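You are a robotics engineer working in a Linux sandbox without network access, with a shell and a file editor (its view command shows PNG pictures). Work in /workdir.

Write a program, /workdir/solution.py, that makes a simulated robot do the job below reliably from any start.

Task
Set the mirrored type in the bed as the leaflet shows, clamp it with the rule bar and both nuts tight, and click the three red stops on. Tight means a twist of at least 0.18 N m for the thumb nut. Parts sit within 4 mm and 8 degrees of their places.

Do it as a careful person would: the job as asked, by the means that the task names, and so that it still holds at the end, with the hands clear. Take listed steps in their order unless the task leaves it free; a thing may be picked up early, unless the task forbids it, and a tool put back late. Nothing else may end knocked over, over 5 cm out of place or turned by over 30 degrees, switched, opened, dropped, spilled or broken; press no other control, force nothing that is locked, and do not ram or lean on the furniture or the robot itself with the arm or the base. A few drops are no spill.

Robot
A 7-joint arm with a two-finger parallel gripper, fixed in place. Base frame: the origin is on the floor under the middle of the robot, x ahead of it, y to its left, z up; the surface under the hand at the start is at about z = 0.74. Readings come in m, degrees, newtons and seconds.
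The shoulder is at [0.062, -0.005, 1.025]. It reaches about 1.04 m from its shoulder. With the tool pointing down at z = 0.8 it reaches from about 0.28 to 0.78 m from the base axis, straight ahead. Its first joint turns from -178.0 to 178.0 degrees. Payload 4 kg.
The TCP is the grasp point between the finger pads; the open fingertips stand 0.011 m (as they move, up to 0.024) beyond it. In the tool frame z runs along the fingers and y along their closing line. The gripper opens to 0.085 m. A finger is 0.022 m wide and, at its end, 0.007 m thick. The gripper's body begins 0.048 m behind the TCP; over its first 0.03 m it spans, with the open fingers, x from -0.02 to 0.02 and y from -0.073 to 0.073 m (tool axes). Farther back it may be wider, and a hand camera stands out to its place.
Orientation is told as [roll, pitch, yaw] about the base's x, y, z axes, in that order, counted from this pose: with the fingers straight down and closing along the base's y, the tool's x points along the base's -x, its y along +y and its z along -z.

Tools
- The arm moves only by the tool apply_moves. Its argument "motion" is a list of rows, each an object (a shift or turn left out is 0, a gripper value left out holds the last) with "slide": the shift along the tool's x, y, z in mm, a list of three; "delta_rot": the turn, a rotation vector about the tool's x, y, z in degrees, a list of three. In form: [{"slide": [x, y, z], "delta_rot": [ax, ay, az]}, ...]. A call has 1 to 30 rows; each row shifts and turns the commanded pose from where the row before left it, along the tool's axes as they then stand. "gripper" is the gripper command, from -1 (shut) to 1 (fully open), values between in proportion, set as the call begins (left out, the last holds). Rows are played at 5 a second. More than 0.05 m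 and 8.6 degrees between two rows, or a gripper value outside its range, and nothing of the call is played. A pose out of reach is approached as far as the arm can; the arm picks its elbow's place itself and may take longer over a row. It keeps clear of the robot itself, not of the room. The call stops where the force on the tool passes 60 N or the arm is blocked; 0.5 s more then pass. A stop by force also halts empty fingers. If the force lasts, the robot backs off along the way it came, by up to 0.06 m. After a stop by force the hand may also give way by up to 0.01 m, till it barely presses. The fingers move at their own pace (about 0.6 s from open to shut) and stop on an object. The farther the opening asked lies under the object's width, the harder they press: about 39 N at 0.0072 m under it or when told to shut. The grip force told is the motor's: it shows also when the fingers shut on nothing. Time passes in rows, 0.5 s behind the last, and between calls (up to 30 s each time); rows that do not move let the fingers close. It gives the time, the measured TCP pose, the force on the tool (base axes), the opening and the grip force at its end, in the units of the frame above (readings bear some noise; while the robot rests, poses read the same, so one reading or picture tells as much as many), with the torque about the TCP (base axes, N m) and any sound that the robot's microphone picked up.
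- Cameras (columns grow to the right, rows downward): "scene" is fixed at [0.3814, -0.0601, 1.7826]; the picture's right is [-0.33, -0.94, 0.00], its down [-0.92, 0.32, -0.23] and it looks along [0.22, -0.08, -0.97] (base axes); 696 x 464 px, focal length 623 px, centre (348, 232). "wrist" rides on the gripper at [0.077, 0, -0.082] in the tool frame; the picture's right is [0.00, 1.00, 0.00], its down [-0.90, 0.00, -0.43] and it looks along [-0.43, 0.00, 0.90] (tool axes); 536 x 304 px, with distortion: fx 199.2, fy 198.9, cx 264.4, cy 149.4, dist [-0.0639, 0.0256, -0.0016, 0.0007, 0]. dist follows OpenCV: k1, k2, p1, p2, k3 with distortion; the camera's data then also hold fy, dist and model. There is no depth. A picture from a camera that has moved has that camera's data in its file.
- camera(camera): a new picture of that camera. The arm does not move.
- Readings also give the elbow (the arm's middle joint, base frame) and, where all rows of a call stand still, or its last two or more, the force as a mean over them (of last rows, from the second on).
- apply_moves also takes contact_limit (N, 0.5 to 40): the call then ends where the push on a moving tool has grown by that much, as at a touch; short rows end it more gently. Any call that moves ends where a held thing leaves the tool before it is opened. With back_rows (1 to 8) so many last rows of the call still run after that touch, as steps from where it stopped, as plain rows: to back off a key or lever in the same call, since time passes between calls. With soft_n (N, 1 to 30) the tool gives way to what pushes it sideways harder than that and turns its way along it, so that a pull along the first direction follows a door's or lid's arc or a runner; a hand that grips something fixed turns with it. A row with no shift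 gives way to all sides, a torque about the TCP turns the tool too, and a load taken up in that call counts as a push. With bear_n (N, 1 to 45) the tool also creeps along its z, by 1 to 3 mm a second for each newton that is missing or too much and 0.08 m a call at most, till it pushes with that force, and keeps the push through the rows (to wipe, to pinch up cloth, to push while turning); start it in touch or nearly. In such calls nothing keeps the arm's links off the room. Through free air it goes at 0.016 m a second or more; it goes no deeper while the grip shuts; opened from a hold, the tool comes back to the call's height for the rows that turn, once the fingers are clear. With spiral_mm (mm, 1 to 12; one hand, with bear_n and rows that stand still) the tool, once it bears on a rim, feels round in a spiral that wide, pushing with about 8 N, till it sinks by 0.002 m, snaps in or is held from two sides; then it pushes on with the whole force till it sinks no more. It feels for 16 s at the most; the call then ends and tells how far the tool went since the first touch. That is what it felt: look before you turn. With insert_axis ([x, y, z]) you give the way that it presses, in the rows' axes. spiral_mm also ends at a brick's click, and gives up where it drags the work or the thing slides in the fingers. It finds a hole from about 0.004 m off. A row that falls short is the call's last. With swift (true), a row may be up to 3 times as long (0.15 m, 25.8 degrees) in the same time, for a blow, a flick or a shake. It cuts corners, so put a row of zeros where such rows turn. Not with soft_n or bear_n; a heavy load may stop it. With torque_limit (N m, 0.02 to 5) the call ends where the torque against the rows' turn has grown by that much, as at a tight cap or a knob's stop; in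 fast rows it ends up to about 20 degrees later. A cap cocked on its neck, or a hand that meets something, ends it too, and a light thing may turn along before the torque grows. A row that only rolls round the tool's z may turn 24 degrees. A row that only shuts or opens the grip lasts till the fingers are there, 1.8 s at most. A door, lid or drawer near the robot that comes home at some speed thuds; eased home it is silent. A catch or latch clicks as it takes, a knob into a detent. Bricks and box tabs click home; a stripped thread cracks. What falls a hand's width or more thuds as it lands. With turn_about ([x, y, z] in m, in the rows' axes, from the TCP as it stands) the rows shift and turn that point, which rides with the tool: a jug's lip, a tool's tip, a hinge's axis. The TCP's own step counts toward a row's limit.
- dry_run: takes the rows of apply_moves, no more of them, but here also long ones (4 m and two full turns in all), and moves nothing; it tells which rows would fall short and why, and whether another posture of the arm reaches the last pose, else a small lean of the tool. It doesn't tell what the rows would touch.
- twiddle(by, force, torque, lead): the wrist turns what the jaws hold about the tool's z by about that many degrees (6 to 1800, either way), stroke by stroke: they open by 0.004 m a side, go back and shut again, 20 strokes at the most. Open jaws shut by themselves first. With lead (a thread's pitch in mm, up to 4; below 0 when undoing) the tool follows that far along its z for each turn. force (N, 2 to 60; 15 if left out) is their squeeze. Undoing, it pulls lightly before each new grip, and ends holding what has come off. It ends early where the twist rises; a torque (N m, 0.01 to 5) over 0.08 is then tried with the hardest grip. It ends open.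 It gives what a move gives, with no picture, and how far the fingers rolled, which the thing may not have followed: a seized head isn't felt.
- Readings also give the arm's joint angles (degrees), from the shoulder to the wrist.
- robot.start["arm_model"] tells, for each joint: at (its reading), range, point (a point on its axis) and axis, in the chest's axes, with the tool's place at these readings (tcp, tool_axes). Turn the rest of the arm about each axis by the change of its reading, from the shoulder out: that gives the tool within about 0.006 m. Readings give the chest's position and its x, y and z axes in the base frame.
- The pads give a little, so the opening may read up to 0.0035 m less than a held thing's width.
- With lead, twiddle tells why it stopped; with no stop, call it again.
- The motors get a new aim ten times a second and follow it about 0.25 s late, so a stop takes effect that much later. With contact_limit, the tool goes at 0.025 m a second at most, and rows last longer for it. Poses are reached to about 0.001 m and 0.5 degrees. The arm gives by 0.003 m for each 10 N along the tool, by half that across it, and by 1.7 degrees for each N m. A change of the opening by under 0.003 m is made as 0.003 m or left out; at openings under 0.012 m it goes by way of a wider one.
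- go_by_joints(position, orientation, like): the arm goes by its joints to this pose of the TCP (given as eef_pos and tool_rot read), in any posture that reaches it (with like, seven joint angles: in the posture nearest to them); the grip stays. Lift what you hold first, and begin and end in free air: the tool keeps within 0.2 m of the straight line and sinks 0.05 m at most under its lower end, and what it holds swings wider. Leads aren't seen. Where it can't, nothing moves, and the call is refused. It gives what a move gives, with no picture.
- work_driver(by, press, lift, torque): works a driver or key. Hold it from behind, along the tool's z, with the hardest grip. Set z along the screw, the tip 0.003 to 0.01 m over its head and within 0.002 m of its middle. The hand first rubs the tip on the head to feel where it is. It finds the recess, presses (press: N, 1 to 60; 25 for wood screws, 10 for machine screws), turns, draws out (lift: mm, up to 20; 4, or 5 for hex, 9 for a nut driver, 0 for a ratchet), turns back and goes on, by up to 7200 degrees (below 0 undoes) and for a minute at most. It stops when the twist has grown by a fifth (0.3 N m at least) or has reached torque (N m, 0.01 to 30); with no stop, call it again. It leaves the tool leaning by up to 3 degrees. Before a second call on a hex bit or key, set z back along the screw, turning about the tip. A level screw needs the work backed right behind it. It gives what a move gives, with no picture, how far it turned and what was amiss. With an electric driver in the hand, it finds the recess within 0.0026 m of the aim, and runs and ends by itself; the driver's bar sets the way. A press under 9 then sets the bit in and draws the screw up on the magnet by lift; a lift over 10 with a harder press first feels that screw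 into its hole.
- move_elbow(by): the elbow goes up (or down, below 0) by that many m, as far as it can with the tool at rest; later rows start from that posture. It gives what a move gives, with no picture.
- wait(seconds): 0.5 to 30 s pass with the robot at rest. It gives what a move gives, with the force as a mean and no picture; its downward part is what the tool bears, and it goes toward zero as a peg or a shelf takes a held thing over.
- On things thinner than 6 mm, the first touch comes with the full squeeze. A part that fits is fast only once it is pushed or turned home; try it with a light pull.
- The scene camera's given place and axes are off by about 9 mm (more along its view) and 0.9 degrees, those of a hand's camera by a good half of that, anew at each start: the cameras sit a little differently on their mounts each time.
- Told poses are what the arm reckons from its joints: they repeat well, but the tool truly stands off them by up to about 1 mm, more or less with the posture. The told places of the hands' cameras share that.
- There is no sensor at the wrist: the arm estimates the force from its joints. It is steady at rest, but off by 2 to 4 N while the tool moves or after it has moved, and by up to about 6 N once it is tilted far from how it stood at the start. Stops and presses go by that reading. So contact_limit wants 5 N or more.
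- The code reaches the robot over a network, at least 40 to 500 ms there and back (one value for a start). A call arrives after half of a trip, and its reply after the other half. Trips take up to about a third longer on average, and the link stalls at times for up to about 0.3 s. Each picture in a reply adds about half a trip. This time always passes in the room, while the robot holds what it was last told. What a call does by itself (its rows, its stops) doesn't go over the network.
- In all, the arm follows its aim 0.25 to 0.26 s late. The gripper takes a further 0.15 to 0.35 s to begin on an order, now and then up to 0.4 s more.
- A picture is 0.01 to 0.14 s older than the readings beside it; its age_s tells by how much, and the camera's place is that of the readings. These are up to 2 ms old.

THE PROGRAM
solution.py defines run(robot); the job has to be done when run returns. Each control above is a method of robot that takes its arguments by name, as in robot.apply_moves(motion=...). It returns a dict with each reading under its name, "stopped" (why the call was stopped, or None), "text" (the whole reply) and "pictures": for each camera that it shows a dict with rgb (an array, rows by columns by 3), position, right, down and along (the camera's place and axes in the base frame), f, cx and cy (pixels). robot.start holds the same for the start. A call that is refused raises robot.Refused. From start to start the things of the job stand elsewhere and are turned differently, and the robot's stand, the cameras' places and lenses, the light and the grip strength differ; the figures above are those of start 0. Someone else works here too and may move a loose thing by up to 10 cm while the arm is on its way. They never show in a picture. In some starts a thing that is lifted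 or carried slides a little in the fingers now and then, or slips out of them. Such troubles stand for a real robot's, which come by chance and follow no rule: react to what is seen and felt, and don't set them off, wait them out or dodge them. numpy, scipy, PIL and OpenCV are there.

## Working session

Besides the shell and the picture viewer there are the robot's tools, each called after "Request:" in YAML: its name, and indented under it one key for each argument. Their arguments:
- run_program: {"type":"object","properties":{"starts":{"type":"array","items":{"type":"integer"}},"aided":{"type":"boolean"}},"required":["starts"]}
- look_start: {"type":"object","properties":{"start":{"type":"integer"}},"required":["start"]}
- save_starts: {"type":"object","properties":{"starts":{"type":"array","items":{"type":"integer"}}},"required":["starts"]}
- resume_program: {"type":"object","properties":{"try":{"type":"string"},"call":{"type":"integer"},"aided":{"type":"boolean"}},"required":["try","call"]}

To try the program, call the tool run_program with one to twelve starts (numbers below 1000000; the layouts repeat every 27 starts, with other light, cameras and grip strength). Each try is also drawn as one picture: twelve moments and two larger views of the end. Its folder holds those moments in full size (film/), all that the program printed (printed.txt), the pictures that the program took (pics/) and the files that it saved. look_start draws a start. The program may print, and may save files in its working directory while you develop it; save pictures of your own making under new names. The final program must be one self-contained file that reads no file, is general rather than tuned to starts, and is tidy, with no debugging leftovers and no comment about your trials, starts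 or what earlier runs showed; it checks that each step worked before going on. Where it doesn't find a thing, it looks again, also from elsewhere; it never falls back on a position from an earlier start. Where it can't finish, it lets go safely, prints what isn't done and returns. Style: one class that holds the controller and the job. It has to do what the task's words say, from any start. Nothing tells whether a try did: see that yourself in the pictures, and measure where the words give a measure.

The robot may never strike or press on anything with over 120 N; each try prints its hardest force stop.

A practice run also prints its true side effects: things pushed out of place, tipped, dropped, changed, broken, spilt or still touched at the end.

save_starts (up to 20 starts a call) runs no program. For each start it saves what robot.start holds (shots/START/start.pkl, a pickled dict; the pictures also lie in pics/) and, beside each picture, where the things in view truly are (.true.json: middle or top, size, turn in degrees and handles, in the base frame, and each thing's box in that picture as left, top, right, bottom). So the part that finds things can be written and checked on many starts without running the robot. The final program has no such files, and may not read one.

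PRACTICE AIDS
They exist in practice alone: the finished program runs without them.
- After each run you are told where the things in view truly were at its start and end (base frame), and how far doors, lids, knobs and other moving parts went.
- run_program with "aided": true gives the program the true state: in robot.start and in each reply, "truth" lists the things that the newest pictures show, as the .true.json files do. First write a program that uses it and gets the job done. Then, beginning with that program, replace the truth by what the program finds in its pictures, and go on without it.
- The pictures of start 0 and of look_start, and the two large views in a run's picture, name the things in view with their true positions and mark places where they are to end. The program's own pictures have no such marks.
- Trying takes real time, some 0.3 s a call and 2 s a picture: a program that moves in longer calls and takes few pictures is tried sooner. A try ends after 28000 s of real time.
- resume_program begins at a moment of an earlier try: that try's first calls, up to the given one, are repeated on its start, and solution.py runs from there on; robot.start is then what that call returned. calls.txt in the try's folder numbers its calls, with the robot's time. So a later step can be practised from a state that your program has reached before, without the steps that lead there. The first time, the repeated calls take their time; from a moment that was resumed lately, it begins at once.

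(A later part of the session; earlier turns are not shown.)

```bash
cd /workdir; ls dev dev/src; wc -l dev/src/*.py
```

```text
dev:
__pycache__
a.png
b.png
ba.py
bedx.pkl
build.py
cmp.py
cmp2.py
dbg.py
e1.py
e2.py
e3.py
e4.py
e5.py
e6.py
ex.py
final.py
fitbed.py
fitbed2.py
fitblk.py
fitmat.py
fitrest.py
geo.py
glyph.py
glyph2.py
harness.py
held.pkl
job.py
m0.png
m12.png
m2.py
m6.png
mont.py
mount.py
p.py
res.py
resume.pkl
s0.pkl
s0b.pkl
s0c.pkl
s0d.pkl
sheet.py
simplan.py
src
t1.py
t2.py
t3.py
t4.py
t5.py
t6.py
t7.py
tab.py
tab2.py
tile.py
tr.py
viz.py
x1.py
x2.py
x3.py

dev/src:
a_shapes.py
b_vision.py
c_arm.py
d_see.py
e_find.py
f_hand.py
g_job.py
  336 dev/src/a_shapes.py
   68 dev/src/b_vision.py
  203 dev/src/c_arm.py
  128 dev/src/d_see.py
  291 dev/src/e_find.py
  299 dev/src/f_hand.py
  295 dev/src/g_job.py
 1620 total
```

```bash
cd /workdir/runs/022_start169; cat printed.txt | tail; grep -v '^peak\|^locate\|^closed\|^sits\|^held\|^put\|^calib' dbg.txt | sed 's/np.float[0-9]*//g; s/array//' | cut -c1-200 | tail -80
```

```text
Not done: first nut not fast
bed [ 0.1   1.47  0.03 -0.   -0.    0.1 ] 0.65 178
lowered 0.4 [-0.61  0.21 -0.44  0.23  0.12  0.09] [-1.1 -1.   0.7]
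twiddle 480 0.3 [-91.36   0.11  38.46] 480.0 None None
twiddle 720 0.3 [-91.75   0.54  33.16] 720.0 None None
twiddle 708.0 0.3 [-91.59   0.26  33.26] 708.0 None None
DONE second nut 899.4
bed [-0.   -0.57 -0.03  0.   -0.    0.12] 0.63 90
twiddle 480 0.2 [92.2   0.34 32.26] 358.0 the twist at the wrist rose to the torque asked for None
bed [ 0.15  1.35  0.03 -0.    0.    0.03] 0.81 63
twiddle 480 0.2 [-91.58  -0.04  33.66] 203.0 the twist at the wrist rose to the torque asked for None
bed [ 0.18 -1.16  0.02  0.   -0.   -0.07] 0.66 100
twiddle 300 0.36 [92.7   0.18 33.81] 249.0 the twist at the wrist rose to the torque asked for None
bed [-0.44  0.85 -0.05 -0.   -0.    0.  ] 0.8 65
twiddle 300 0.36 [-91.57  -0.6   34.  ] 300.0 None None
twiddle 300 0.28 [-91.59   0.01  34.4 ] 300.0 None None
bed [ 0.15 -1.18 -0.04  0.    0.    0.03] 0.68 101
twiddle 300 0.36 [92.09 -0.65 35.7 ] 300.0 None None
twiddle 300 0.28 [92.52 -0.26 34.9 ] 300.0 None None
twiddle 300 0.28 [94.63 -1.05 34.9 ] 300.0 None None
bed [ 0.27  0.94  0.   -0.   -0.   -0.24] 0.81 62
twiddle 300 0.36 [-91.48   1.24  33.93] 300.0 None None
twiddle 300 0.28 [-91.25   0.16  33.54] 263.0 the twist at the wrist rose to the torque asked for None
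bed [-0.09 -1.07  0.03  0.   -0.   -0.19] 0.68 100
twiddle 480 0.2 [92.26  0.04 33.96] 2.0 the twist at the wrist rose to the torque asked for None
bed [-0.04  1.02  0.01 -0.   -0.    0.06] 0.81 61
twiddle 480 0.2 [-91.99  -0.29  33.2 ] 0.0 the twist at the wrist rose to the torque asked for None
bed [ 0.26 -0.95 -0.    0.   -0.   -0.08] 0.68 99
twiddle 300 0.36 [91.76 -0.15 34.86] 300.0 None None
twiddle 300 0.28 [92.23  0.05 35.96] 300.0 None None
bed [-0.16  1.15  0.02 -0.    0.   -0.04] 0.82 62
twiddle 300 0.36 [-92.09   0.75  33.38] 300.0 None None
twiddle 300 0.28 [-90.58  -0.05  34.08] 253.0 None None
bed [-0.14 -1.22  0.01  0.   -0.   -0.14] 0.67 100
twiddle 300 0.36 [92.53 -0.51 34.83] 300.0 None None
twiddle 300 0.28 [93.   -1.23 35.23] 300.0 None None
twiddle 300 0.28 [93.51 -0.3  34.13] 300.0 None None
bed [ 0.03  0.63  0.03  0.    0.   -0.18] 0.81 61
twiddle 300 0.36 [-90.99   0.02  33.65] 300.0 None None
twiddle 300 0.28 [-90.74  -0.64  34.25] 77.0 the twist at the wrist rose to the torque asked for None
DONE tight 1744.8
bed [ 0.28 -0.73 -0.04  0.02  0.03  0.01] 0.76 446
bore -0.012033224 0.2 stop [ 740.4 -210.9  755.2] y-57 t89 p6.1 s0.75 m0.00 n132
regrasp first stop ((4.3), 13.8, (31.0), ([ 494., -365.,  741.]), (0.0))
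hover first stop [ 0.56  0.04 -0.04  0.07 -0.95  0.06] 0 stop [ 740.4 -210.9  755.6] y134 t92 p5.1 s0.82 m0.00 n62
hover first stop [ 0.34 -0.52 -0.02 -0.23 -0.25  0.  ] 0 stop [ 493.4 -364.3  750.9] y160 t0 p4.8 s0.77 m0.00 n65
bed [ 1.1   0.52  0.04 -0.   -0.   -0.01] 0.59 164
lowered 1.2 [ 0.24  0.29 -1.21  0.03  0.1   0.13] [0.7 0.4 3.3]
press None 2 [-0.2  0.8  6.9] [-78.79  55.6   31.18] 14.1 1 1.3
press None 4 [-1.1  1.   8.8] [-78.89  55.58  31.08] 14.1 1 1.3
press None 6 [-0.8  1.7 11.5] [-78.89  55.58  30.98] 14.1 1 1.2
press None 8 [-1.9  1.8 14.9] [-78.89  55.58  30.88] 14.1 1 1.2
press snap 10 [-1.9  1.6 15.6] [-78.84  55.38  28.98] 14.1 1 1.3
DONE first stop 1836.4
bore -0.06585896 0.7532134 stop [ 498.3 -236.8  746.2] y151 t89 p6.6 s0.79 m0.00 n130
regrasp second stop ((4.0), 20.5, (1.0), ([ 474., -253.,  748.]), (90.0))
hover second stop [ 1.31 -0.06  0.29  0.6   1.3  -0.25] 0 stop [ 498.3 -236.5  747.7] y161 t90 p3.6 s0.67 m0.00 n52
regrasp second stop ((3.9), 13.8, (30.0), ([ 479., -260.,  741.]), (0.0))
hover second stop [-0.24  0.39  0.48  1.   -1.35 -0.  ] 0 stop [ 480.  -244.1  747.1] y61 t91 p5.4 s0.83 m0.00 n65
hover second stop [-0.81 -0.98 -0.08  0.09  0.68  0.1 ] 0 stop [ 480.  -259.   750.8] y-180 t1 p4.9 s0.79 m0.00 n65
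bed [-0.96 -0.29  0.04 -0.    0.    0.01] 0.68 108
lowered 1.0 [ 0.38 -0.02 -0.97  0.03 -0.25 -0.16] [-1.5 -0.9  3.6]
press None 2 [-2.1 -1.1  5.8] [-36.65 -73.69  30.87] 14.1 1 1.2
press None 4 [-3.7 -1.5  9.3] [-36.75 -73.72  30.77] 14.1 1 1.2
press None 6 [-3.2 -0.9 10.4] [-36.77 -73.62  30.77] 14.1 1 1.1
press None 8 [-4.3 -1.  13.6] [-36.77 -73.62  30.57] 14.1 1 1.2
press snap 10 [-6.4 -2.1 16.1] [-36.38 -73.53  28.97] 14.1 1 1.2
DONE second stop 1942.9
bore -0.015210748 0.5201357 stop [ 593.4 -193.1  755.7] y-116 t89 p7.1 s0.83 m0.00 n131
regrasp third stop ((4.5), 13.8, (31.0), ([ 584., -200.,  750.]), (0.0))
hover third stop [ 0.31  0.68  0.22  1.04 -0.71 -0.04] 0 stop [ 593.4 -192.6  755.8] y164 t92 p4.6 s0.76 m0.00 n61
hover third stop [-0.7  -0.89  1.05 -0.18  0.28 -0.16] 0 stop [ 585.4 -200.   760.9] y140 t0 p4.4 s0.72 m0.00 n65
bed [-0.62 -0.6   0.03  0.    0.   -0.04] 0.69 87
lowered 1.1 [ 0.11  0.28 -1.11 -0.18  0.17 -0.3 ] [-0.7 -1.   5.4]
press None 2 [-1.6 -1.3  7.6] [ 35.49 -74.13  30.26] 14.1 1 0.9
press None 4 [-2.6 -1.7 11.5] [ 35.49 -74.13  30.16] 14.1 1 0.9
press None 6 [-3.2 -1.9 13.4] [ 35.39 -74.15  30.06] 14.1 1 0.9
press None 8 [-3.2 -1.5 16.5] [ 35.39 -74.15  29.86] 14.1 1 0.9
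press snap 10 [-3.5 -0.8 17. ] [ 35.68 -74.09  27.66] 14.1 1 0.9
DONE third stop 2019.7
bed [-0.41  0.08 -0.01  0.03 -0.06  0.03] 0.74 260
```

```bash
cd /workdir/dev; cat src/g_job.py
```

```text
    # ---------------------------------------------------------------------------------------- job

    def seated(self):
        return [part for part in self.parts if part.seat is not None]

    def move_bed(self, pose):
        self.bed.pose = pose
        for part in self.seated():
            part.pose = pose @ part.seat

    def find_bed(self):
        """Finds the bed anew, with all that sits in it, after it has been moved."""
        middle = self.bed.pose[:3, 3]
        views = self.look_round(middle, 300, 20)
        tilts, yaws = grid((-6, -3, 0, 3, 6), bearing(self.bed.pose[:3, 0]) + np.arange(-60, 61, 2))
        moved = Record(form=BED)
        DBG('find bed', views=views, state=state(self))
        if not views or not self.locate(moved, turn(Y, tilts) @ turn(Z, yaws), views, middle, (130, 130)):
            raise RuntimeError("the bed was lost from sight")
        self.move_bed(moved.pose)
        self.move_bed(self.fit(BED, moved.pose, views, (2, 2, 2, 2, 2, 1), screens=self.seated()).pose)
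        if np.linalg.norm(self.bed.pose[:3, 3] - middle) < 2:
            self.bed_share *= 0.7

    def sight_bed(self, views, give, screens=()):
        """The bed's pose by the views, as it creeps under the work; None, and a new search, if it isn't there."""
        bed = self.fit(BED, self.bed.pose, views, give, screens=[*self.seated(), *screens])
        DBG('bed', step_of(inverse(self.bed.pose) @ bed.pose), round(bed.share, 2), bed.count)
        return bed.pose if bed.share > self.bed_share else self.find_bed()

    def line_up(self, seat, height):
        """Brings the held part over its seat and looks at both; gives the tool's pose for that seat."""
        tool = self.bed.pose @ seat @ inverse(self.grip)
        if not self.travel(shift(z=height) @ tool, [tool]) or not self.still_held():
            return None
        view = self.picture()
        if not self.see_held(view, (2, 0.3, 0.7, 0.3, 1.7, 0.3)):
            return None
        load = Record(form=self.held.form, pose=view.tool @ self.grip)
        bed = self.sight_bed([view], (0.7, 0.7, 0.2, 0.03, 0.03, 0.2), [load])
        if bed is None:
            return None
        self.move_bed(between(self.bed.pose, bed, 0.4))
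        tool = bed @ seat @ inverse(self.grip)
        room = self.clearance(tool[None], hand_boxes(self.held_width), self.things()).min()
        return tool if room > -0.3 and lean(-tool[:3, 2]) < 8 else None

    def feed_in(self, tool, slack):
        """Lowers the held part to its seat, feeling round for the opening if it meets a rim."""
        above = self.lower(tool[2, 3])
        DBG('lowered', round(above, 1), step_of(inverse(tool) @ self.tool), self.force)
        if above > slack and self.still_held():
            self.play([{}] * 3, bear_n=9, spiral_mm=3)
            DBG('spiral', step_of(inverse(tool) @ self.tool), self.reply['stopped'])
            self.move(frame(tool[:3, :3], self.tool[:3, 3]), 1)
            if self.still_held() and slack < self.tool[2, 3] - tool[2, 3] < above - 1.5:
                self.lower(tool[2, 3])
        return self.still_held() and self.tool[2, 3] - tool[2, 3] < slack

    def insert_block(self, seat):
        """Comes down beside the block's place, goes over to the neighbour, sinks in, and closes up the row."""
        tool = self.line_up(seat, 27)
        if tool is None:
            return False
        ahead = self.bed.pose[:3, 0]
        first = seat[0, 3] + self.held.form.width / 2 > POCKET[0] / 2 - 1
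        beside = frame(place=7 * Z - 3 * ahead) @ tool
        self.move(shift(z=20) @ beside)
        self.move(beside, 5, contact_limit=9)
        self.trim(beside, 0.6)
        self.nudge((1 if first else 3) * ahead)
        if not self.feed_in(tool, 1.8):
            return False
        self.nudge(1.2 * Z + (max(ahead @ (tool - self.tool)[:3, 3], 0) + 1.8) * ahead, 1)
        DBG('closed up', step_of(inverse(self.bed.pose @ seat) @ self.tool @ self.grip), self.force)
        self.nudge(-1.2 * ahead)
        self.let_go()
        return True

    def insert_bar(self, seat):
        tool = self.line_up(seat, 28)
        if tool is None:
            return False
        self.move(shift(z=19) @ tool, 5)
        self.trim(shift(z=19) @ tool, 0.5)
        if not self.feed_in(tool, 2):
            return False
        self.see_held(self.picture(), (1, 0.3, 0.7, 0.3, 3, 0.3))
        if lean((self.tool @ self.grip)[:3, 2]) > 2:
            return False
        self.let_go()
        return True

    def twist(self, angle, torque):
        """Turns the nut between the jaws; gives how far the fingers went and the twist that stopped them."""
        self.note(self.robot.twiddle(by=float(angle), force=15, lead=float(np.copysign(PITCH, angle)), torque=torque))
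        DBG('twiddle', angle, torque, step_of(inverse(self.bed.pose) @ self.tool)[:3], self.reply.get('fingers rolled'), self.reply['stopped'], self.reply.get('heard'))
        why = self.reply["stopped"] or ""
        slip = re.search(r"about ([\d.]+) N m", why)
        return abs(self.reply.get("fingers rolled", 0)), float(slip[1]) if slip else torque * ("twist" in why)

    def straddle(self, seat, angle):
        """Brings the open jaws down round a nut on its stud, with room left to follow it through an angle."""
        nut = self.bed.pose @ seat
        height = fingertip(25) + 2 + PITCH * angle / 360
        if self.opening < 31:
            self.set_opening(37)
        heading = bearing((inverse(nut) @ self.tool)[:3, 0]) + 180
        self.move(nut @ shift(z=height) @ turn(Z, heading) @ DOWN, 4, contact_limit=9)
        return (inverse(nut) @ self.tool)[2, 3] < height + 3

    def start_nut(self, seat):
        """Slips the nut over the stud's tip and runs it down to just over the bar, which one tight nut would tip."""
        tool = self.line_up(seat, 25)
        if tool is None:
            return False
        self.move(shift(z=14) @ tool, 5)
        self.trim(shift(z=14) @ tool, 0.6)
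        if not self.feed_in(shift(z=THREAD - 1) @ tool, 3.5):
            return False
        left, angle = 360 * (THREAD - 0.3) / PITCH, 480
        for _ in range(8):
            turned, felt = self.twist(angle, 0.3)
            left -= turned
            if left < 30 or felt and left < 360:
                break
            if felt:
                left += self.twist(-120, 0.5)[0]
            angle = min(left, 720)
            self.straddle(seat, angle)
        self.grip = inverse(self.tool) @ self.bed.pose @ seat
        self.let_go()
        return True

    def tighten(self, nut, torques):
        """Tries the torques on a nut till it holds one of them; gives the twist that it held."""
        tools = nut.pose @ turn(Z, np.arange(0, 360, 30)) @ shift(z=fingertip(25) + 3) @ DOWN
        joints, strains = self.postures(tools)
        tool = tools[(strains + abs(joints[:, 6]) / 100).argmin()]
        self.set_opening(39)
        if not self.travel(shift(z=30) @ tool, [tool]):
            return 0
        bed = self.sight_bed([self.picture()], (2, 2, 0.2, 0.03, 0.03, 1))
        if bed is None:
            return 0
        self.move_bed(bed)
        felt = 0
        for torque in torques:
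            if not felt and self.straddle(nut.seat, 360):
                felt = self.twist(480 if torque <= SNUG else 300, torque)[1]
        self.nudge(30 * Z, 8)
        return felt

    def rocking(self, point):
        """How the bed, where it overhangs the board, tips down to the table when it is pressed at a point."""
        outline = carried(self.bed.pose, BED_RIM.edges[:, AT])
        load = (2 * point + self.bed.pose[:3, 3]) / 3 * (1, 1, 0) + self.board.pose[2, 3] * Z
        levers = np.c_[(outline - load)[:, :2], np.ones(len(outline))]
        rest = linprog(Z, -levers, BOARD_THICKNESS * ~over(self.board, outline), bounds=(None, None))
        along_x, along_y, rise = rest.x if rest.success else np.zeros(3)
        return pose_of(np.r_[load + rise * Z, np.degrees([along_y, -along_x, 0])]) @ frame(place=-load)

    def press(self, tool, force):
        """Pushes on from a pose, following the bed as it tips, till something clicks or the force is reached."""
        tipped = self.rocking(tool[:3, 3]) @ tool
        drop, aim, clicked = max((tool - tipped)[2, 3], 1), self.tool, False
        for pushed in range(round((tool - aim)[2, 3]) + 2, 36, 2):
            share = np.clip(((tool - self.tool)[2, 3] + 1) / drop, 0, 1)
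            touch = between(tool, tipped, share)
            goal = touch @ shift(z=pushed - share * drop)
            self.move(self.tool @ inverse(aim) @ goal, 2)
            aim, clicked = goal, any(sound in str(self.reply.get("heard")) for sound in ("snap", "click"))
            DBG('press', self.reply.get('heard'), pushed, self.force, step_of(inverse(self.bed.pose) @ self.tool)[:3], round(self.opening, 1), round(drop, 1), round(lean(-self.tool[:3, 2]), 1))
            if clicked or self.force[2] > force:
                break
        self.play(self.rows(self.tool @ inverse(aim) @ np.array([touch, tool]), 3) + [{}])
        return clicked

    def click_stop(self, seat):
        """Pushes the stop onto its pin; where it jams in the jaws, the fingertips press it home."""
        tool = self.line_up(seat, 25)
        if tool is None:
            return False
        self.move(shift(z=12) @ tool, 5)
        self.trim(shift(z=12) @ tool, 0.6)
        if not self.feed_in(tool, 3.5):
            return False
        stop = self.held
        stop.fast = self.press(frame(self.tool[:3, :3], (*self.tool[:2, 3], tool[2, 3] + 1)), 22)
        self.let_go()
        for force in (32, 45):
            if not stop.fast and self.sits(stop, seat @ shift(z=1), [self.picture()]):
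                top = self.bed.pose @ seat @ shift(z=STOP_HEIGHT + 1 + fingertip(0))
                tool = frame(place=top[:3, 3]) @ turn(Z, bearing(self.tool[:3, 0]) + 180) @ DOWN
                self.set_opening(0)
                self.move(shift(z=3) @ tool, 5, contact_limit=9)
                stop.fast = self.press(tool, force)
                self.nudge(15 * Z, 8)
                self.set_opening(30)
        return True

    def sits(self, part, seat, views):
        """Whether the views show a part in its seat."""
        pose = self.bed.pose @ seat
        others = [other for other in self.seated() if other is not part]
        fit = self.fit(part.form, pose, views, (1.5, 1.5, 1, 3, 3, 3), screens=others)
        miss = step_of(inverse(pose) @ fit.pose)
        DBG('sits', part.name, miss, fit=fit, views=views[:1] if len(views) == 1 else [], seat=pose)
        return fit.share > 0.3 and np.hypot(*miss[:2]) < 3 and abs(miss[2]) < 2.5 and np.linalg.norm(miss[3:]) < 6.5

    def install(self, part, seat, insert):
        """Takes a part to its seat, again and again till it is seen to sit there."""
        if part.seat is not None:
            return
        for _ in range(5):
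            spun = self.fetch(part, seat)
            for _ in range(3):
                if not self.still_held() or insert(spun):
                    break
                self.nudge(20 * Z, 5)
            if self.still_held():
                self.set_aside()
            elif part.pose is not None:
                if self.sits(part, spun, [self.picture()]) or self.sits(part, spun, self.inspect(part)):
                    part.seat, part.pose = spun, self.bed.pose @ spun
                    DBG('DONE', part.name, self.reply['time_s'], state=state(self))
                    return
                self.lose(part)
        raise RuntimeError(f"the {part.name} would not go into its place")

    def all_sit(self):
        """Looks the forme over from three sides; a part that is not in its seat counts as loose again."""
        views = self.look_round(self.bed.pose[:3, 3], 190, 15)
        bed = self.sight_bed(views, (2, 2, 0.5, 0.2, 0.2, 1))
        if bed is not None:
            self.move_bed(bed)
        amiss = [part for part in self.seated()
                 if not self.sits(part, part.seat, views) and not self.sits(part, part.seat, self.inspect(part))]
        for part in amiss:
            self.lose(part)
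        return not amiss

    def survey(self):
        views = self.overview()
        self.calibrate()
        sweep = self.sweep()
        self.find_surroundings(views + sweep)
        DBG('sweep', views=sweep, state=state(self))
        self.take_stock(sweep, self.board.pose[:3, 3] + (45, 0, 0), (300, 520))
        DBG('survey', self.reply['time_s'], state=state(self))

    def set_type(self):
        for y, names in ROWS.items():
            edge = POCKET[0] / 2
            for name in names:
                block, = [block for block in self.blocks if block.form is BLOCKS[name]]
                self.install(block, shift(edge - block.form.width / 2, y, -POCKET_DEPTH), self.insert_block)
                edge -= block.form.width + 0.1

    def clamp(self):
        """Lays the bar on and tightens the nuts in turn, lightly first, till both hold well over the twist asked."""
        self.install(self.bar, shift(z=BAR_SEAT), self.insert_bar)
        for nut, stud in zip(self.nuts, STUDS):
            self.install(nut, shift(*stud, BAR_SEAT + BAR_THICKNESS), self.start_nut)
        for _ in range(2):
            for torques in ([SNUG] * 3, (FIRM, TIGHT), (FIRM, TIGHT, TIGHT)):
                for nut in self.nuts:
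                    nut.fast = self.tighten(nut, torques) >= TIGHT
            if all(nut.fast for nut in self.nuts):
                break
        DBG('DONE', 'tight', self.reply['time_s'], state=state(self))

    def click_stops(self):
        for stop, pin in zip(self.stops, PINS):
            self.install(stop, shift(*pin), self.click_stop)

    def work(self):
        try:
            self.survey()
            for step in (self.set_type, self.clamp, self.click_stops):
                step()
                if not self.all_sit():
                    step()
        except (RuntimeError, self.robot.Refused) as trouble:
            print(f"Stopped: {trouble}.")
            if self.still_held():
                self.set_aside()
        self.move(self.raised(self.tool, 100), 30)
        undone = [f"{part.name} not in place" for part in self.loose()]
        undone += [f"{part.name} not fast" for part in self.nuts + self.stops if not part.fast]
        print("Not done: " + ", ".join(undone) if undone else "The type is set and clamped, and the stops are on.")


def run(robot):
    Typesetter(robot).work()
```

```bash
cd /workdir/dev; cat src/c_arm.py; cat src/a_shapes.py | head -150
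```

```text
class Typesetter:
    """The controller and the job. A step that can't be done raises RuntimeError."""

    def __init__(self, robot):
        self.robot = robot
        model = robot.start["arm_model"]
        joints = 1000 * np.array(model["point"])
        self.shoulder = 1000 * np.array(robot.start["chest position"]) + (*joints[0, :2], joints[1, 2])
        self.links = np.linalg.norm(np.diff([*joints[1::2], 1000 * np.array(model["tcp"])], axis=0), axis=1)
        self.limits = np.array(model["range"])
        self.mount = MOUNT
        self.table = 740.0
        self.bed, self.board, self.leaflet = (Record(form=form, pose=None) for form in (BED, BOARD, LEAFLET))
        self.walls = Record(form=WALLS, pose=shift(590, 230, self.table))  # Taken as near, till the board is found.
        forms = [*BLOCKS.items(), ("rule bar", BAR), ("first nut", NUT), ("second nut", NUT),
                 ("first stop", STOP), ("second stop", STOP), ("third stop", STOP)]
        self.parts = [Record(name=name, form=form, pose=None, last_seen=None, way_known=False, seat=None, fast=False)
                      for name, form in forms]
        self.blocks, (self.bar,), self.nuts, self.stops = (
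            [part for part in self.parts if part.form.kind == kind] for kind in ("block", "bar", "nut", "stop"))
        self.held = self.grip = self.held_width = None
        self.untouched = True
        self.bed_share = 0.45
        self.failed_poses = []
        self.note(robot.start)

    # ---------------------------------------------------------------------------------------- arm

    def note(self, reply):
        """Keeps a reply's readings; tells whether the call ran to its end."""
        self.reply = reply
        self.tool = frame(Rotation.from_euler("xyz", reply["tool_rot"], degrees=True).as_matrix(),
                          1000 * np.array(reply["eef_pos"])) @ DOWN
        self.joints = np.array(reply["joint angles"])
        self.opening = 1000 * reply["grip_width"]
        self.force = np.array(reply["ft_force"])
        DBG(arm=(reply['time_s'], self.joints, self.tool, reply['elbow'], self.force, reply['stopped']))
        return not reply["stopped"]

    def postures(self, tools):
        """The easiest joint angles for each tool pose, and their strain: infinite if there are none."""
        upper, fore, hand = self.links
        swivel = np.radians([0, 15, -15, 30, -30, 45, -45, 60, -60])[:, None, None]
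        line = tools[:, :3, 3] - hand * tools[:, :3, 2] - self.shoulder
        span = np.linalg.norm(line, axis=1, keepdims=True)
        line, spare, span = line / span, upper + fore - span[:, 0], np.minimum(span, upper + fore - 1)
        side = np.cross(line, Z) / np.hypot(line[:, :1], line[:, 1:2])
        ahead = (span ** 2 + upper ** 2 - fore ** 2) / (2 * span)
        elbow = ahead * line + np.sqrt(np.maximum(upper ** 2 - ahead ** 2, 0)) * (
            np.cos(swivel) * np.cross(side, line) + np.sin(swivel) * side)
        q1, q2 = bearing(elbow), lean(elbow / upper)
        arm = (turn(Z, q1) @ turn(Y, q2))[..., :3, :3]
        forearm = ((span * line - elbow)[..., None, :] @ arm)[..., 0, :] / fore
        q3, q4 = -bearing(forearm), lean(forearm)
        arm = arm @ (turn(Z, -q3) @ turn(Y, q4))[..., :3, :3]
        wrist = np.swapaxes(arm, -1, -2) @ (tools @ turn(Z, 180))[:, :3, :3]
        q5, q6, q7 = -bearing(wrist[..., 2]), lean(wrist[..., 2]), -bearing(wrist[..., 2, :] * (-1, 1, 0))
        joints = wrapped(np.concatenate([np.stack([q1, q2, q3, q4, q5 + flip, q6 * way, q7 + flip], -1)
                                         for flip, way in ((0, 1), (180, -1))]))
        room = np.minimum(joints - self.limits[:, 0], self.limits[:, 1] - joints)[..., [0, 1, 2, 4, 5, 6]].min(-1)
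        strain = ((np.tile(swivel[..., 0], (2, 1)) / 0.8) ** 2 + (joints[..., 4] / 130) ** 2 + np.exp(-room / 12)
                  + 2 * np.exp(-abs(joints[..., 5]) / 12) + 2 * np.exp(-np.maximum(spare, 0) / 12))
        strain[(room < 5) | (spare < 8) | (joints[..., 3] > self.limits[3, 1] - 5)] = np.inf
        best = strain.argmin(0), np.arange(len(tools))
        return joints[best], strain[best]

    def tool_at(self, joints):
        pose = frame(place=self.shoulder)
        for k, (link, way) in enumerate(zip(self.links, (1, -1, -1))):
            pose = pose @ turn(Z, way * joints[..., 2 * k]) @ turn(Y, joints[..., 2 * k + 1]) @ shift(z=link)
        return pose @ turn(Z, 180 - joints[..., 6])

    def rows(self, poses, pace):
        """Rows that lead from the tool's pose through the given ones, at most so many mm each."""
        rows, here = [], self.tool
        for pose in poses:
            step = step_of(inverse(here) @ pose)
            count = int(max(np.linalg.norm(step[:3]) / pace, np.linalg.norm(step[3:]) / min(8, pace))) + 1
            for k in range(count):
                row = step_of(inverse(pose_of(step * k / count)) @ pose_of(step * (k + 1) / count))
                rows.append({"slide": row[:3].tolist(), "delta_rot": row[3:].tolist()})
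            here = pose
        return rows

    def play(self, rows, **options):
        return all(self.note(self.robot.apply_moves(motion=rows[k:k + 30], **options)) for k in range(0, len(rows), 30))

    def move(self, pose, pace=15, **options):
        return self.play(self.rows([pose], pace) + [{}], **options)

    def nudge(self, vector, pace=2, **options):
        """Shifts the commanded pose, which under load is not the measured one."""
        return self.move(frame(place=vector) @ self.tool, pace, **options)

    def trim(self, pose, near):
        """Takes up most of what the joints' friction has left of a move through free air."""
        for _ in range(2):
            miss = step_of(inverse(self.tool) @ pose)
            if max(np.linalg.norm(miss[:3]), np.linalg.norm(miss[3:])) > near:
                self.move(between(self.tool, pose, 0.7))

    def set_opening(self, opening):
        self.play([{}], gripper=float(np.clip(2 * opening / FULL_OPENING - 1, -1, 1)))

    # ---------------------------------------------------------------------------------- clearance

    def things(self, but=()):
        return [thing for thing in (self.bed, self.board, self.leaflet, self.walls, *self.parts)
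                if thing.pose is not None and thing is not self.held and not any(thing is other for other in but)]

    def clearance(self, poses, boxes, things):
        """The gaps that boxes, at each of the poses, leave to the table and to the given things."""
        gap = carried(poses, corners(boxes))[..., 2].reshape(len(poses), len(boxes), 8).min(2) - self.table
        moving, half = solids(poses, boxes)
        extent = (abs(moving[..., :3, :3]) * half[:, None]).sum(-1)
        for thing in things:
            points = carried(thing.pose, thing.form.corners)
            near = ((moving[..., :3, 3] + extent > points.min(0) - 25)
                    & (moving[..., :3, 3] - extent < points.max(0) + 25)).all(-1)
            if near.any():
                first = moving[near], np.broadcast_to(half, extent.shape)[near]
                gap[near] = np.minimum(gap[near], gaps(first, solids(thing.pose, thing.form.boxes)))
        return gap

    def raised(self, tool, spare=0.0):
        """The pose, or one straight above it, where the hand and its load pass over all that lies about."""
        points = corners(hand_boxes(self.opening))
        if self.held:
            points = np.vstack([points, carried(self.grip, self.held.form.corners)])
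        return shift(z=max(self.table + 56 + spare - carried(tool, points)[:, 2].min(), 0)) @ tool

    def passes(self, poses):
        """Whether a way keeps off the leaflet and the walls, or at least comes no nearer than it begins."""
        things = [thing for thing in (self.leaflet, self.walls) if thing.pose is not None]
        poses = np.array([between(a, b, share) for a, b in zip(poses, poses[1:]) for share in (0, 0.33, 0.67, 1)])
        gap = self.clearance(poses, hand_boxes(self.opening), things).min(1)
        if self.held:
            gap = np.minimum(gap, self.clearance(poses @ self.grip, self.held.form.boxes, things).min(1))
        return gap.min() > min(2, gap[0] - 2)

    def route(self, goal, posture):
        """Poses that lead over everything to the goal, turning the way that the wrist allows."""
        start, end = self.raised(self.tool), self.raised(goal)
        span = max(abs(posture - self.joints).max() / 20, np.linalg.norm(end[:3, 3] - start[:3, 3]) / 80)
        shares = np.linspace(0, 1, int(span) + 3)[1:-1, None]
        turns = self.tool_at(self.joints + shares * (posture - self.joints))
        if np.linalg.norm(step_of(inverse(start) @ end)[3:]) < 100 and abs(posture - self.joints)[6] < 150:
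            turns = np.array([between(start, end, share) for share in shares[:, 0]])
        for detour, way in itertools.product((0, 30, 60, 100, 150), ((-1, 0, 0.5), (0, 1, 0.3))):
            places = start[:3, 3] + shares * (end - start)[:3, 3]
            places += detour * np.minimum(5 * shares * (1 - shares), 1) * way
            poses = [start, *map(self.raised, frame(turns[:, :3, :3], places)), end, goal]
            if self.passes(poses):
                return poses
        return None

    def reaches(self, poses):
        steps = [step_of(inverse(a) @ b) for a, b in zip([self.tool, *poses], poses)]
        try:
            reply = self.robot.dry_run(motion=[{"slide": s[:3].tolist(), "delta_rot": s[3:].tolist()} for s in steps])
        except self.robot.Refused:
            return False
        return "would fall short" not in reply

    def go_by_joints(self, goal):
        """Changes the arm's posture, well above the work, on the way to a pose over the goal."""
        for spare, back in ((60, 0), (100, 40), (150, 100), (220, 160)):
            start, end = (self.raised(shift(-back * (pose[0, 3] > 550), back * (pose[1, 3] < 0)) @ pose, spare)
                          for pose in (self.tool, goal))
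            (posture,), (strain,) = self.postures(end[None])
            swing = self.tool_at(self.joints + np.linspace(0, 1, 12)[:, None] * (posture - self.joints))
            swing = frame(place=np.linspace(1, 0, 12)[:, None] * (start - swing[0])[:3, 3]) @ swing
            if strain < np.inf and self.passes(swing) and all(
                    self.raised(pose, 20)[2, 3] == pose[2, 3] for pose in swing):
                self.play(self.rows([self.raised(self.tool), start], 25))
                angles = Rotation.from_matrix((end @ DOWN)[:3, :3]).as_euler("xyz", degrees=True)
                try:
                    return self.note(self.robot.go_by_joints(position=(end[:3, 3] / 1000).tolist(),
                                                             orientation=angles.tolist(), like=posture.tolist()))
                except self.robot.Refused:
                    continue
        return False

    def travel(self, goal, then=()):
        """Goes through free air to the goal, in a posture from which the further poses are in reach."""
        (posture,), (strain,) = self.postures(goal[None])
        if strain == np.inf:
            return False
        for by_joints in (False, True):
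            if by_joints and not self.go_by_joints(goal):
                return False
            poses = self.route(goal, posture)
            if poses and self.reaches([*poses, *then]):
                eased = between(goal, poses[-3], min(8 / (np.linalg.norm((goal - poses[-3])[:3, 3]) + 1e-6), 0.3))
                poses = [*poses[:-2], eased, goal] if np.allclose(poses[-2], goal) else poses
                if not self.play(self.rows(poses, 22 if self.held else 40) + [{}]):
                    return False
                if abs(self.joints[2]) > 25 and abs(posture[2]) < 5:
                    self.note(self.robot.move_elbow(by=0.3))
                self.trim(goal, 2)
                return np.linalg.norm((goal - self.tool)[:3, 3]) < 4
        return False

"""Sets mirrored type in its bed, clamps it with the rule bar and two nuts, and clicks three stops on.

Things are found by fitting their edges to pictures of the hand camera, which is first calibrated
on the bed. Lengths are in mm, angles in degrees, and poses are 4 x 4 matrices in the base frame.
"""
import itertools
import re
from types import SimpleNamespace as Record

import cv2
import numpy as np
from numpy.lib.stride_tricks import sliding_window_view
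from scipy.ndimage import gaussian_filter1d
from scipy.optimize import linprog
from scipy.spatial.transform import Rotation

X, Y, Z = np.eye(3)


# ------------------------------------------------------------------------------------------ poses

def frame(rotation=np.eye(3), place=(0, 0, 0)):
    rotation, place = np.asarray(rotation, float), np.asarray(place, float)
    pose = np.zeros(np.broadcast_shapes(rotation.shape[:-2], place.shape[:-1]) + (4, 4))
    pose[..., :3, :3], pose[..., :3, 3], pose[..., 3, 3] = rotation, place, 1
    return pose


def shift(x=0.0, y=0.0, z=0.0):
    return frame(place=np.stack(np.broadcast_arrays(x, y, z), -1))


def turn(axis, angle):
    vector = np.radians(np.asarray(angle, float))[..., None] * axis
    return frame(Rotation.from_rotvec(vector.reshape(-1, 3)).as_matrix().reshape(vector.shape + (3,)))


def inverse(pose):
    back = np.swapaxes(pose[..., :3, :3], -1, -2)
    return frame(back, -(back @ pose[..., :3, 3:])[..., 0])


def carried(pose, points):
    return points @ np.swapaxes(pose[..., :3, :3], -1, -2) + pose[..., None, :3, 3]


def step_of(pose):
    """The pose as a shift and a rotation vector."""
    return np.r_[pose[:3, 3], Rotation.from_matrix(pose[:3, :3]).as_rotvec(degrees=True)]


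def pose_of(step):
    return frame(Rotation.from_rotvec(step[3:], degrees=True).as_matrix(), step[:3])


def between(start, end, share):
    """Goes the given share of the way along a straight line, turning evenly."""
    return start @ pose_of(step_of(inverse(start) @ end) * share)


def lean(direction):
    return np.degrees(np.arccos(np.clip(direction[..., 2], -1, 1)))


def bearing(direction):
    return np.degrees(np.arctan2(direction[..., 1], direction[..., 0]))


def wrapped(angle):
    return (angle + 180) % 360 - 180


def grid(*axes):
    return [values.ravel() for values in np.meshgrid(*axes, indexing="ij")]


DOWN = turn(Y, 180)


# ----------------------------------------------------------------------------------------- shapes
# A shape has edges, to be seen, and boxes, to be kept clear of. An edge is a table row: a point,
# its direction, the normals of its two faces, the rule that says when it shows, whether it is
# brighter (1) or darker (-1) outside, and whether it is a mark that tells the thing or its way round.

AT, ALONG, FACE, WALL, RULE, SIGN, MARK = slice(0, 3), slice(3, 6), slice(6, 9), slice(9, 12), 12, 13, 14
EITHER, BOTH, OUTLINE, BRINK = range(4)


def arc(a, b, first, last, count, x=0.0):
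    angle = np.radians(np.linspace(first, last, count))
    return np.c_[x + a * np.cos(angle), b * np.sin(angle)]


def circle(radius, count=36):
    return arc(radius, radius, 0, 360, count + 1)[:-1]


def oblong(length, width, corner=0.0):
    middles = np.array([[1, 1], [-1, 1], [-1, -1], [1, -1]]) * [length / 2 - corner, width / 2 - corner]
    return np.vstack([middle + arc(corner, corner, 90 * k, 90 * k + 90, 7 if corner else 1)
                      for k, middle in enumerate(middles)])


def mirrored(half):
    return np.vstack([half, np.array(half)[::-1] * [-1, 1]])


def rim(outline, z, rule, spacing, sign=0, face=1, wall=1, mark=0):
    """Edges round a level outline that runs anticlockwise."""
    outline = np.asarray(outline, float)
    sides = np.roll(outline, -1, 0) - outline
    lengths = np.linalg.norm(sides, axis=1)
    ends = np.cumsum(lengths)
    count = max(round(ends[-1] / spacing), 6)
    way = (np.arange(count) + 0.5) * ends[-1] / count
    side = np.searchsorted(ends, way)
    along = sides[side] / lengths[side, None]
    edges = np.zeros((count, 15))
    edges[:, AT] = np.c_[outline[side] + along * (way - ends[side] + lengths[side])[:, None], np.full(count, z)]
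    edges[:, ALONG], edges[:, FACE] = np.c_[along, np.zeros(count)], face * Z
    edges[:, WALL] = wall * np.cross(edges[:, ALONG], Z)
    edges[:, RULE:] = rule, sign, mark
    return edges


def seams(outline, low, high, rule, count, mark=0):
    """Upright edges at the corners of an outline."""
    sides = np.c_[np.roll(outline, -1, 0) - outline, np.zeros(len(outline))]
    walls = np.cross(sides / np.linalg.norm(sides, axis=1)[:, None], Z)
    heights = low + (high - low) * (np.arange(count) + 0.5) / count
    return np.array([[*corner, z, *Z, *walls[k - 1], *walls[k], rule, 0, mark]
                     for k, corner in enumerate(outline) for z in heights])


def post(radius, height, spacing, mark=0):
    """Edges of a round post that stands on something."""
    return np.vstack([rim(circle(radius), height, EITHER, spacing, mark=mark),
                      rim(circle(radius), 0, BOTH, spacing, mark=mark),
                      seams(circle(radius), 0, height, OUTLINE, round(height / spacing), mark)])


def placed(edges, x, y):
    return edges + np.r_[x, y, np.zeros(13)]


def box(length, width, low, high, x=0.0, y=0.0):
    return [[x - length / 2, y - width / 2, low], [x + length / 2, y + width / 2, high]]


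def corners(boxes):
```

```bash
cd /workdir/runs/022_start169; grep -n 'twiddle' calls.txt | cut -c1-260 | tail -32; grep -n "twiddle\|DONE" dbg.txt | cut -c1-150 | head -30
```

```text
403:403 598.5 s twiddle
405:405 657.3 s twiddle
407:407 715.8 s twiddle
427:427 778.1 s twiddle
429:429 837.0 s twiddle
431:431 895.4 s twiddle
441:441 941.2 s twiddle
448:448 979.7 s twiddle
455:455 1023.4 s twiddle
462:462 1068.7 s twiddle
464:464 1099.4 s twiddle
471:471 1138.1 s twiddle
473:473 1189.3 s twiddle
475:475 1229.6 s twiddle
483:483 1265.7 s twiddle
485:485 1312.8 s twiddle
492:492 1332.8 s twiddle
499:499 1352.4 s twiddle
506:506 1393.9 s twiddle
508:508 1445.4 s twiddle
516:516 1480.1 s twiddle
518:518 1542.6 s twiddle
528:528 1590.6 s twiddle
530:530 1630.7 s twiddle
532:532 1672.8 s twiddle
539:539 1708.7 s twiddle
541:541 1743.2 s twiddle
31:DONE N 156.4
39:DONE I 188.9
47:DONE G 219.5
55:DONE H 252.4
63:DONE T 281.2
76:DONE star 343.1
84:DONE O 373.6
97:DONE W 434.6
105:DONE L 462.0
113:DONE moon 499.7
132:DONE rule bar 544.7
138:twiddle 480 0.3 [92.16 -0.01 38.74] 480.0 None None
139:twiddle 720 0.3 [91.99  0.36 34.24] 720.0 None None
140:twiddle 708.0 0.3 [92.41  0.75 33.44] 708.0 None None
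142:DONE first nut 719.8
148:twiddle 480 0.3 [-91.36   0.11  38.46] 480.0 None None
149:twiddle 720 0.3 [-91.75   0.54  33.16] 720.0 None None
150:twiddle 708.0 0.3 [-91.59   0.26  33.26] 708.0 None None
152:DONE second nut 899.4
154:twiddle 480 0.2 [92.2   0.34 32.26] 358.0 the twist at the wrist rose to the torque asked for None
156:twiddle 480 0.2 [-91.58  -0.04  33.66] 203.0 the twist at the wrist rose to the torque asked for None
158:twiddle 300 0.36 [92.7   0.18 33.81] 249.0 the twist at the wrist rose to the torque asked for None
160:twiddle 300 0.36 [-91.57  -0.6   34.  ] 300.0 None None
161:twiddle 300 0.28 [-91.59   0.01  34.4 ] 300.0 None None
163:twiddle 300 0.36 [92.09 -0.65 35.7 ] 300.0 None None
164:twiddle 300 0.28 [92.52 -0.26 34.9 ] 300.0 None None
165:twiddle 300 0.28 [94.63 -1.05 34.9 ] 300.0 None None
167:twiddle 300 0.36 [-91.48   1.24  33.93] 300.0 None None
168:twiddle 300 0.28 [-91.25   0.16  33.54] 263.0 the twist at the wrist rose to the torque asked for None
170:twiddle 480 0.2 [92.26  0.04 33.96] 2.0 the twist at the wrist rose to the torque asked for None
```

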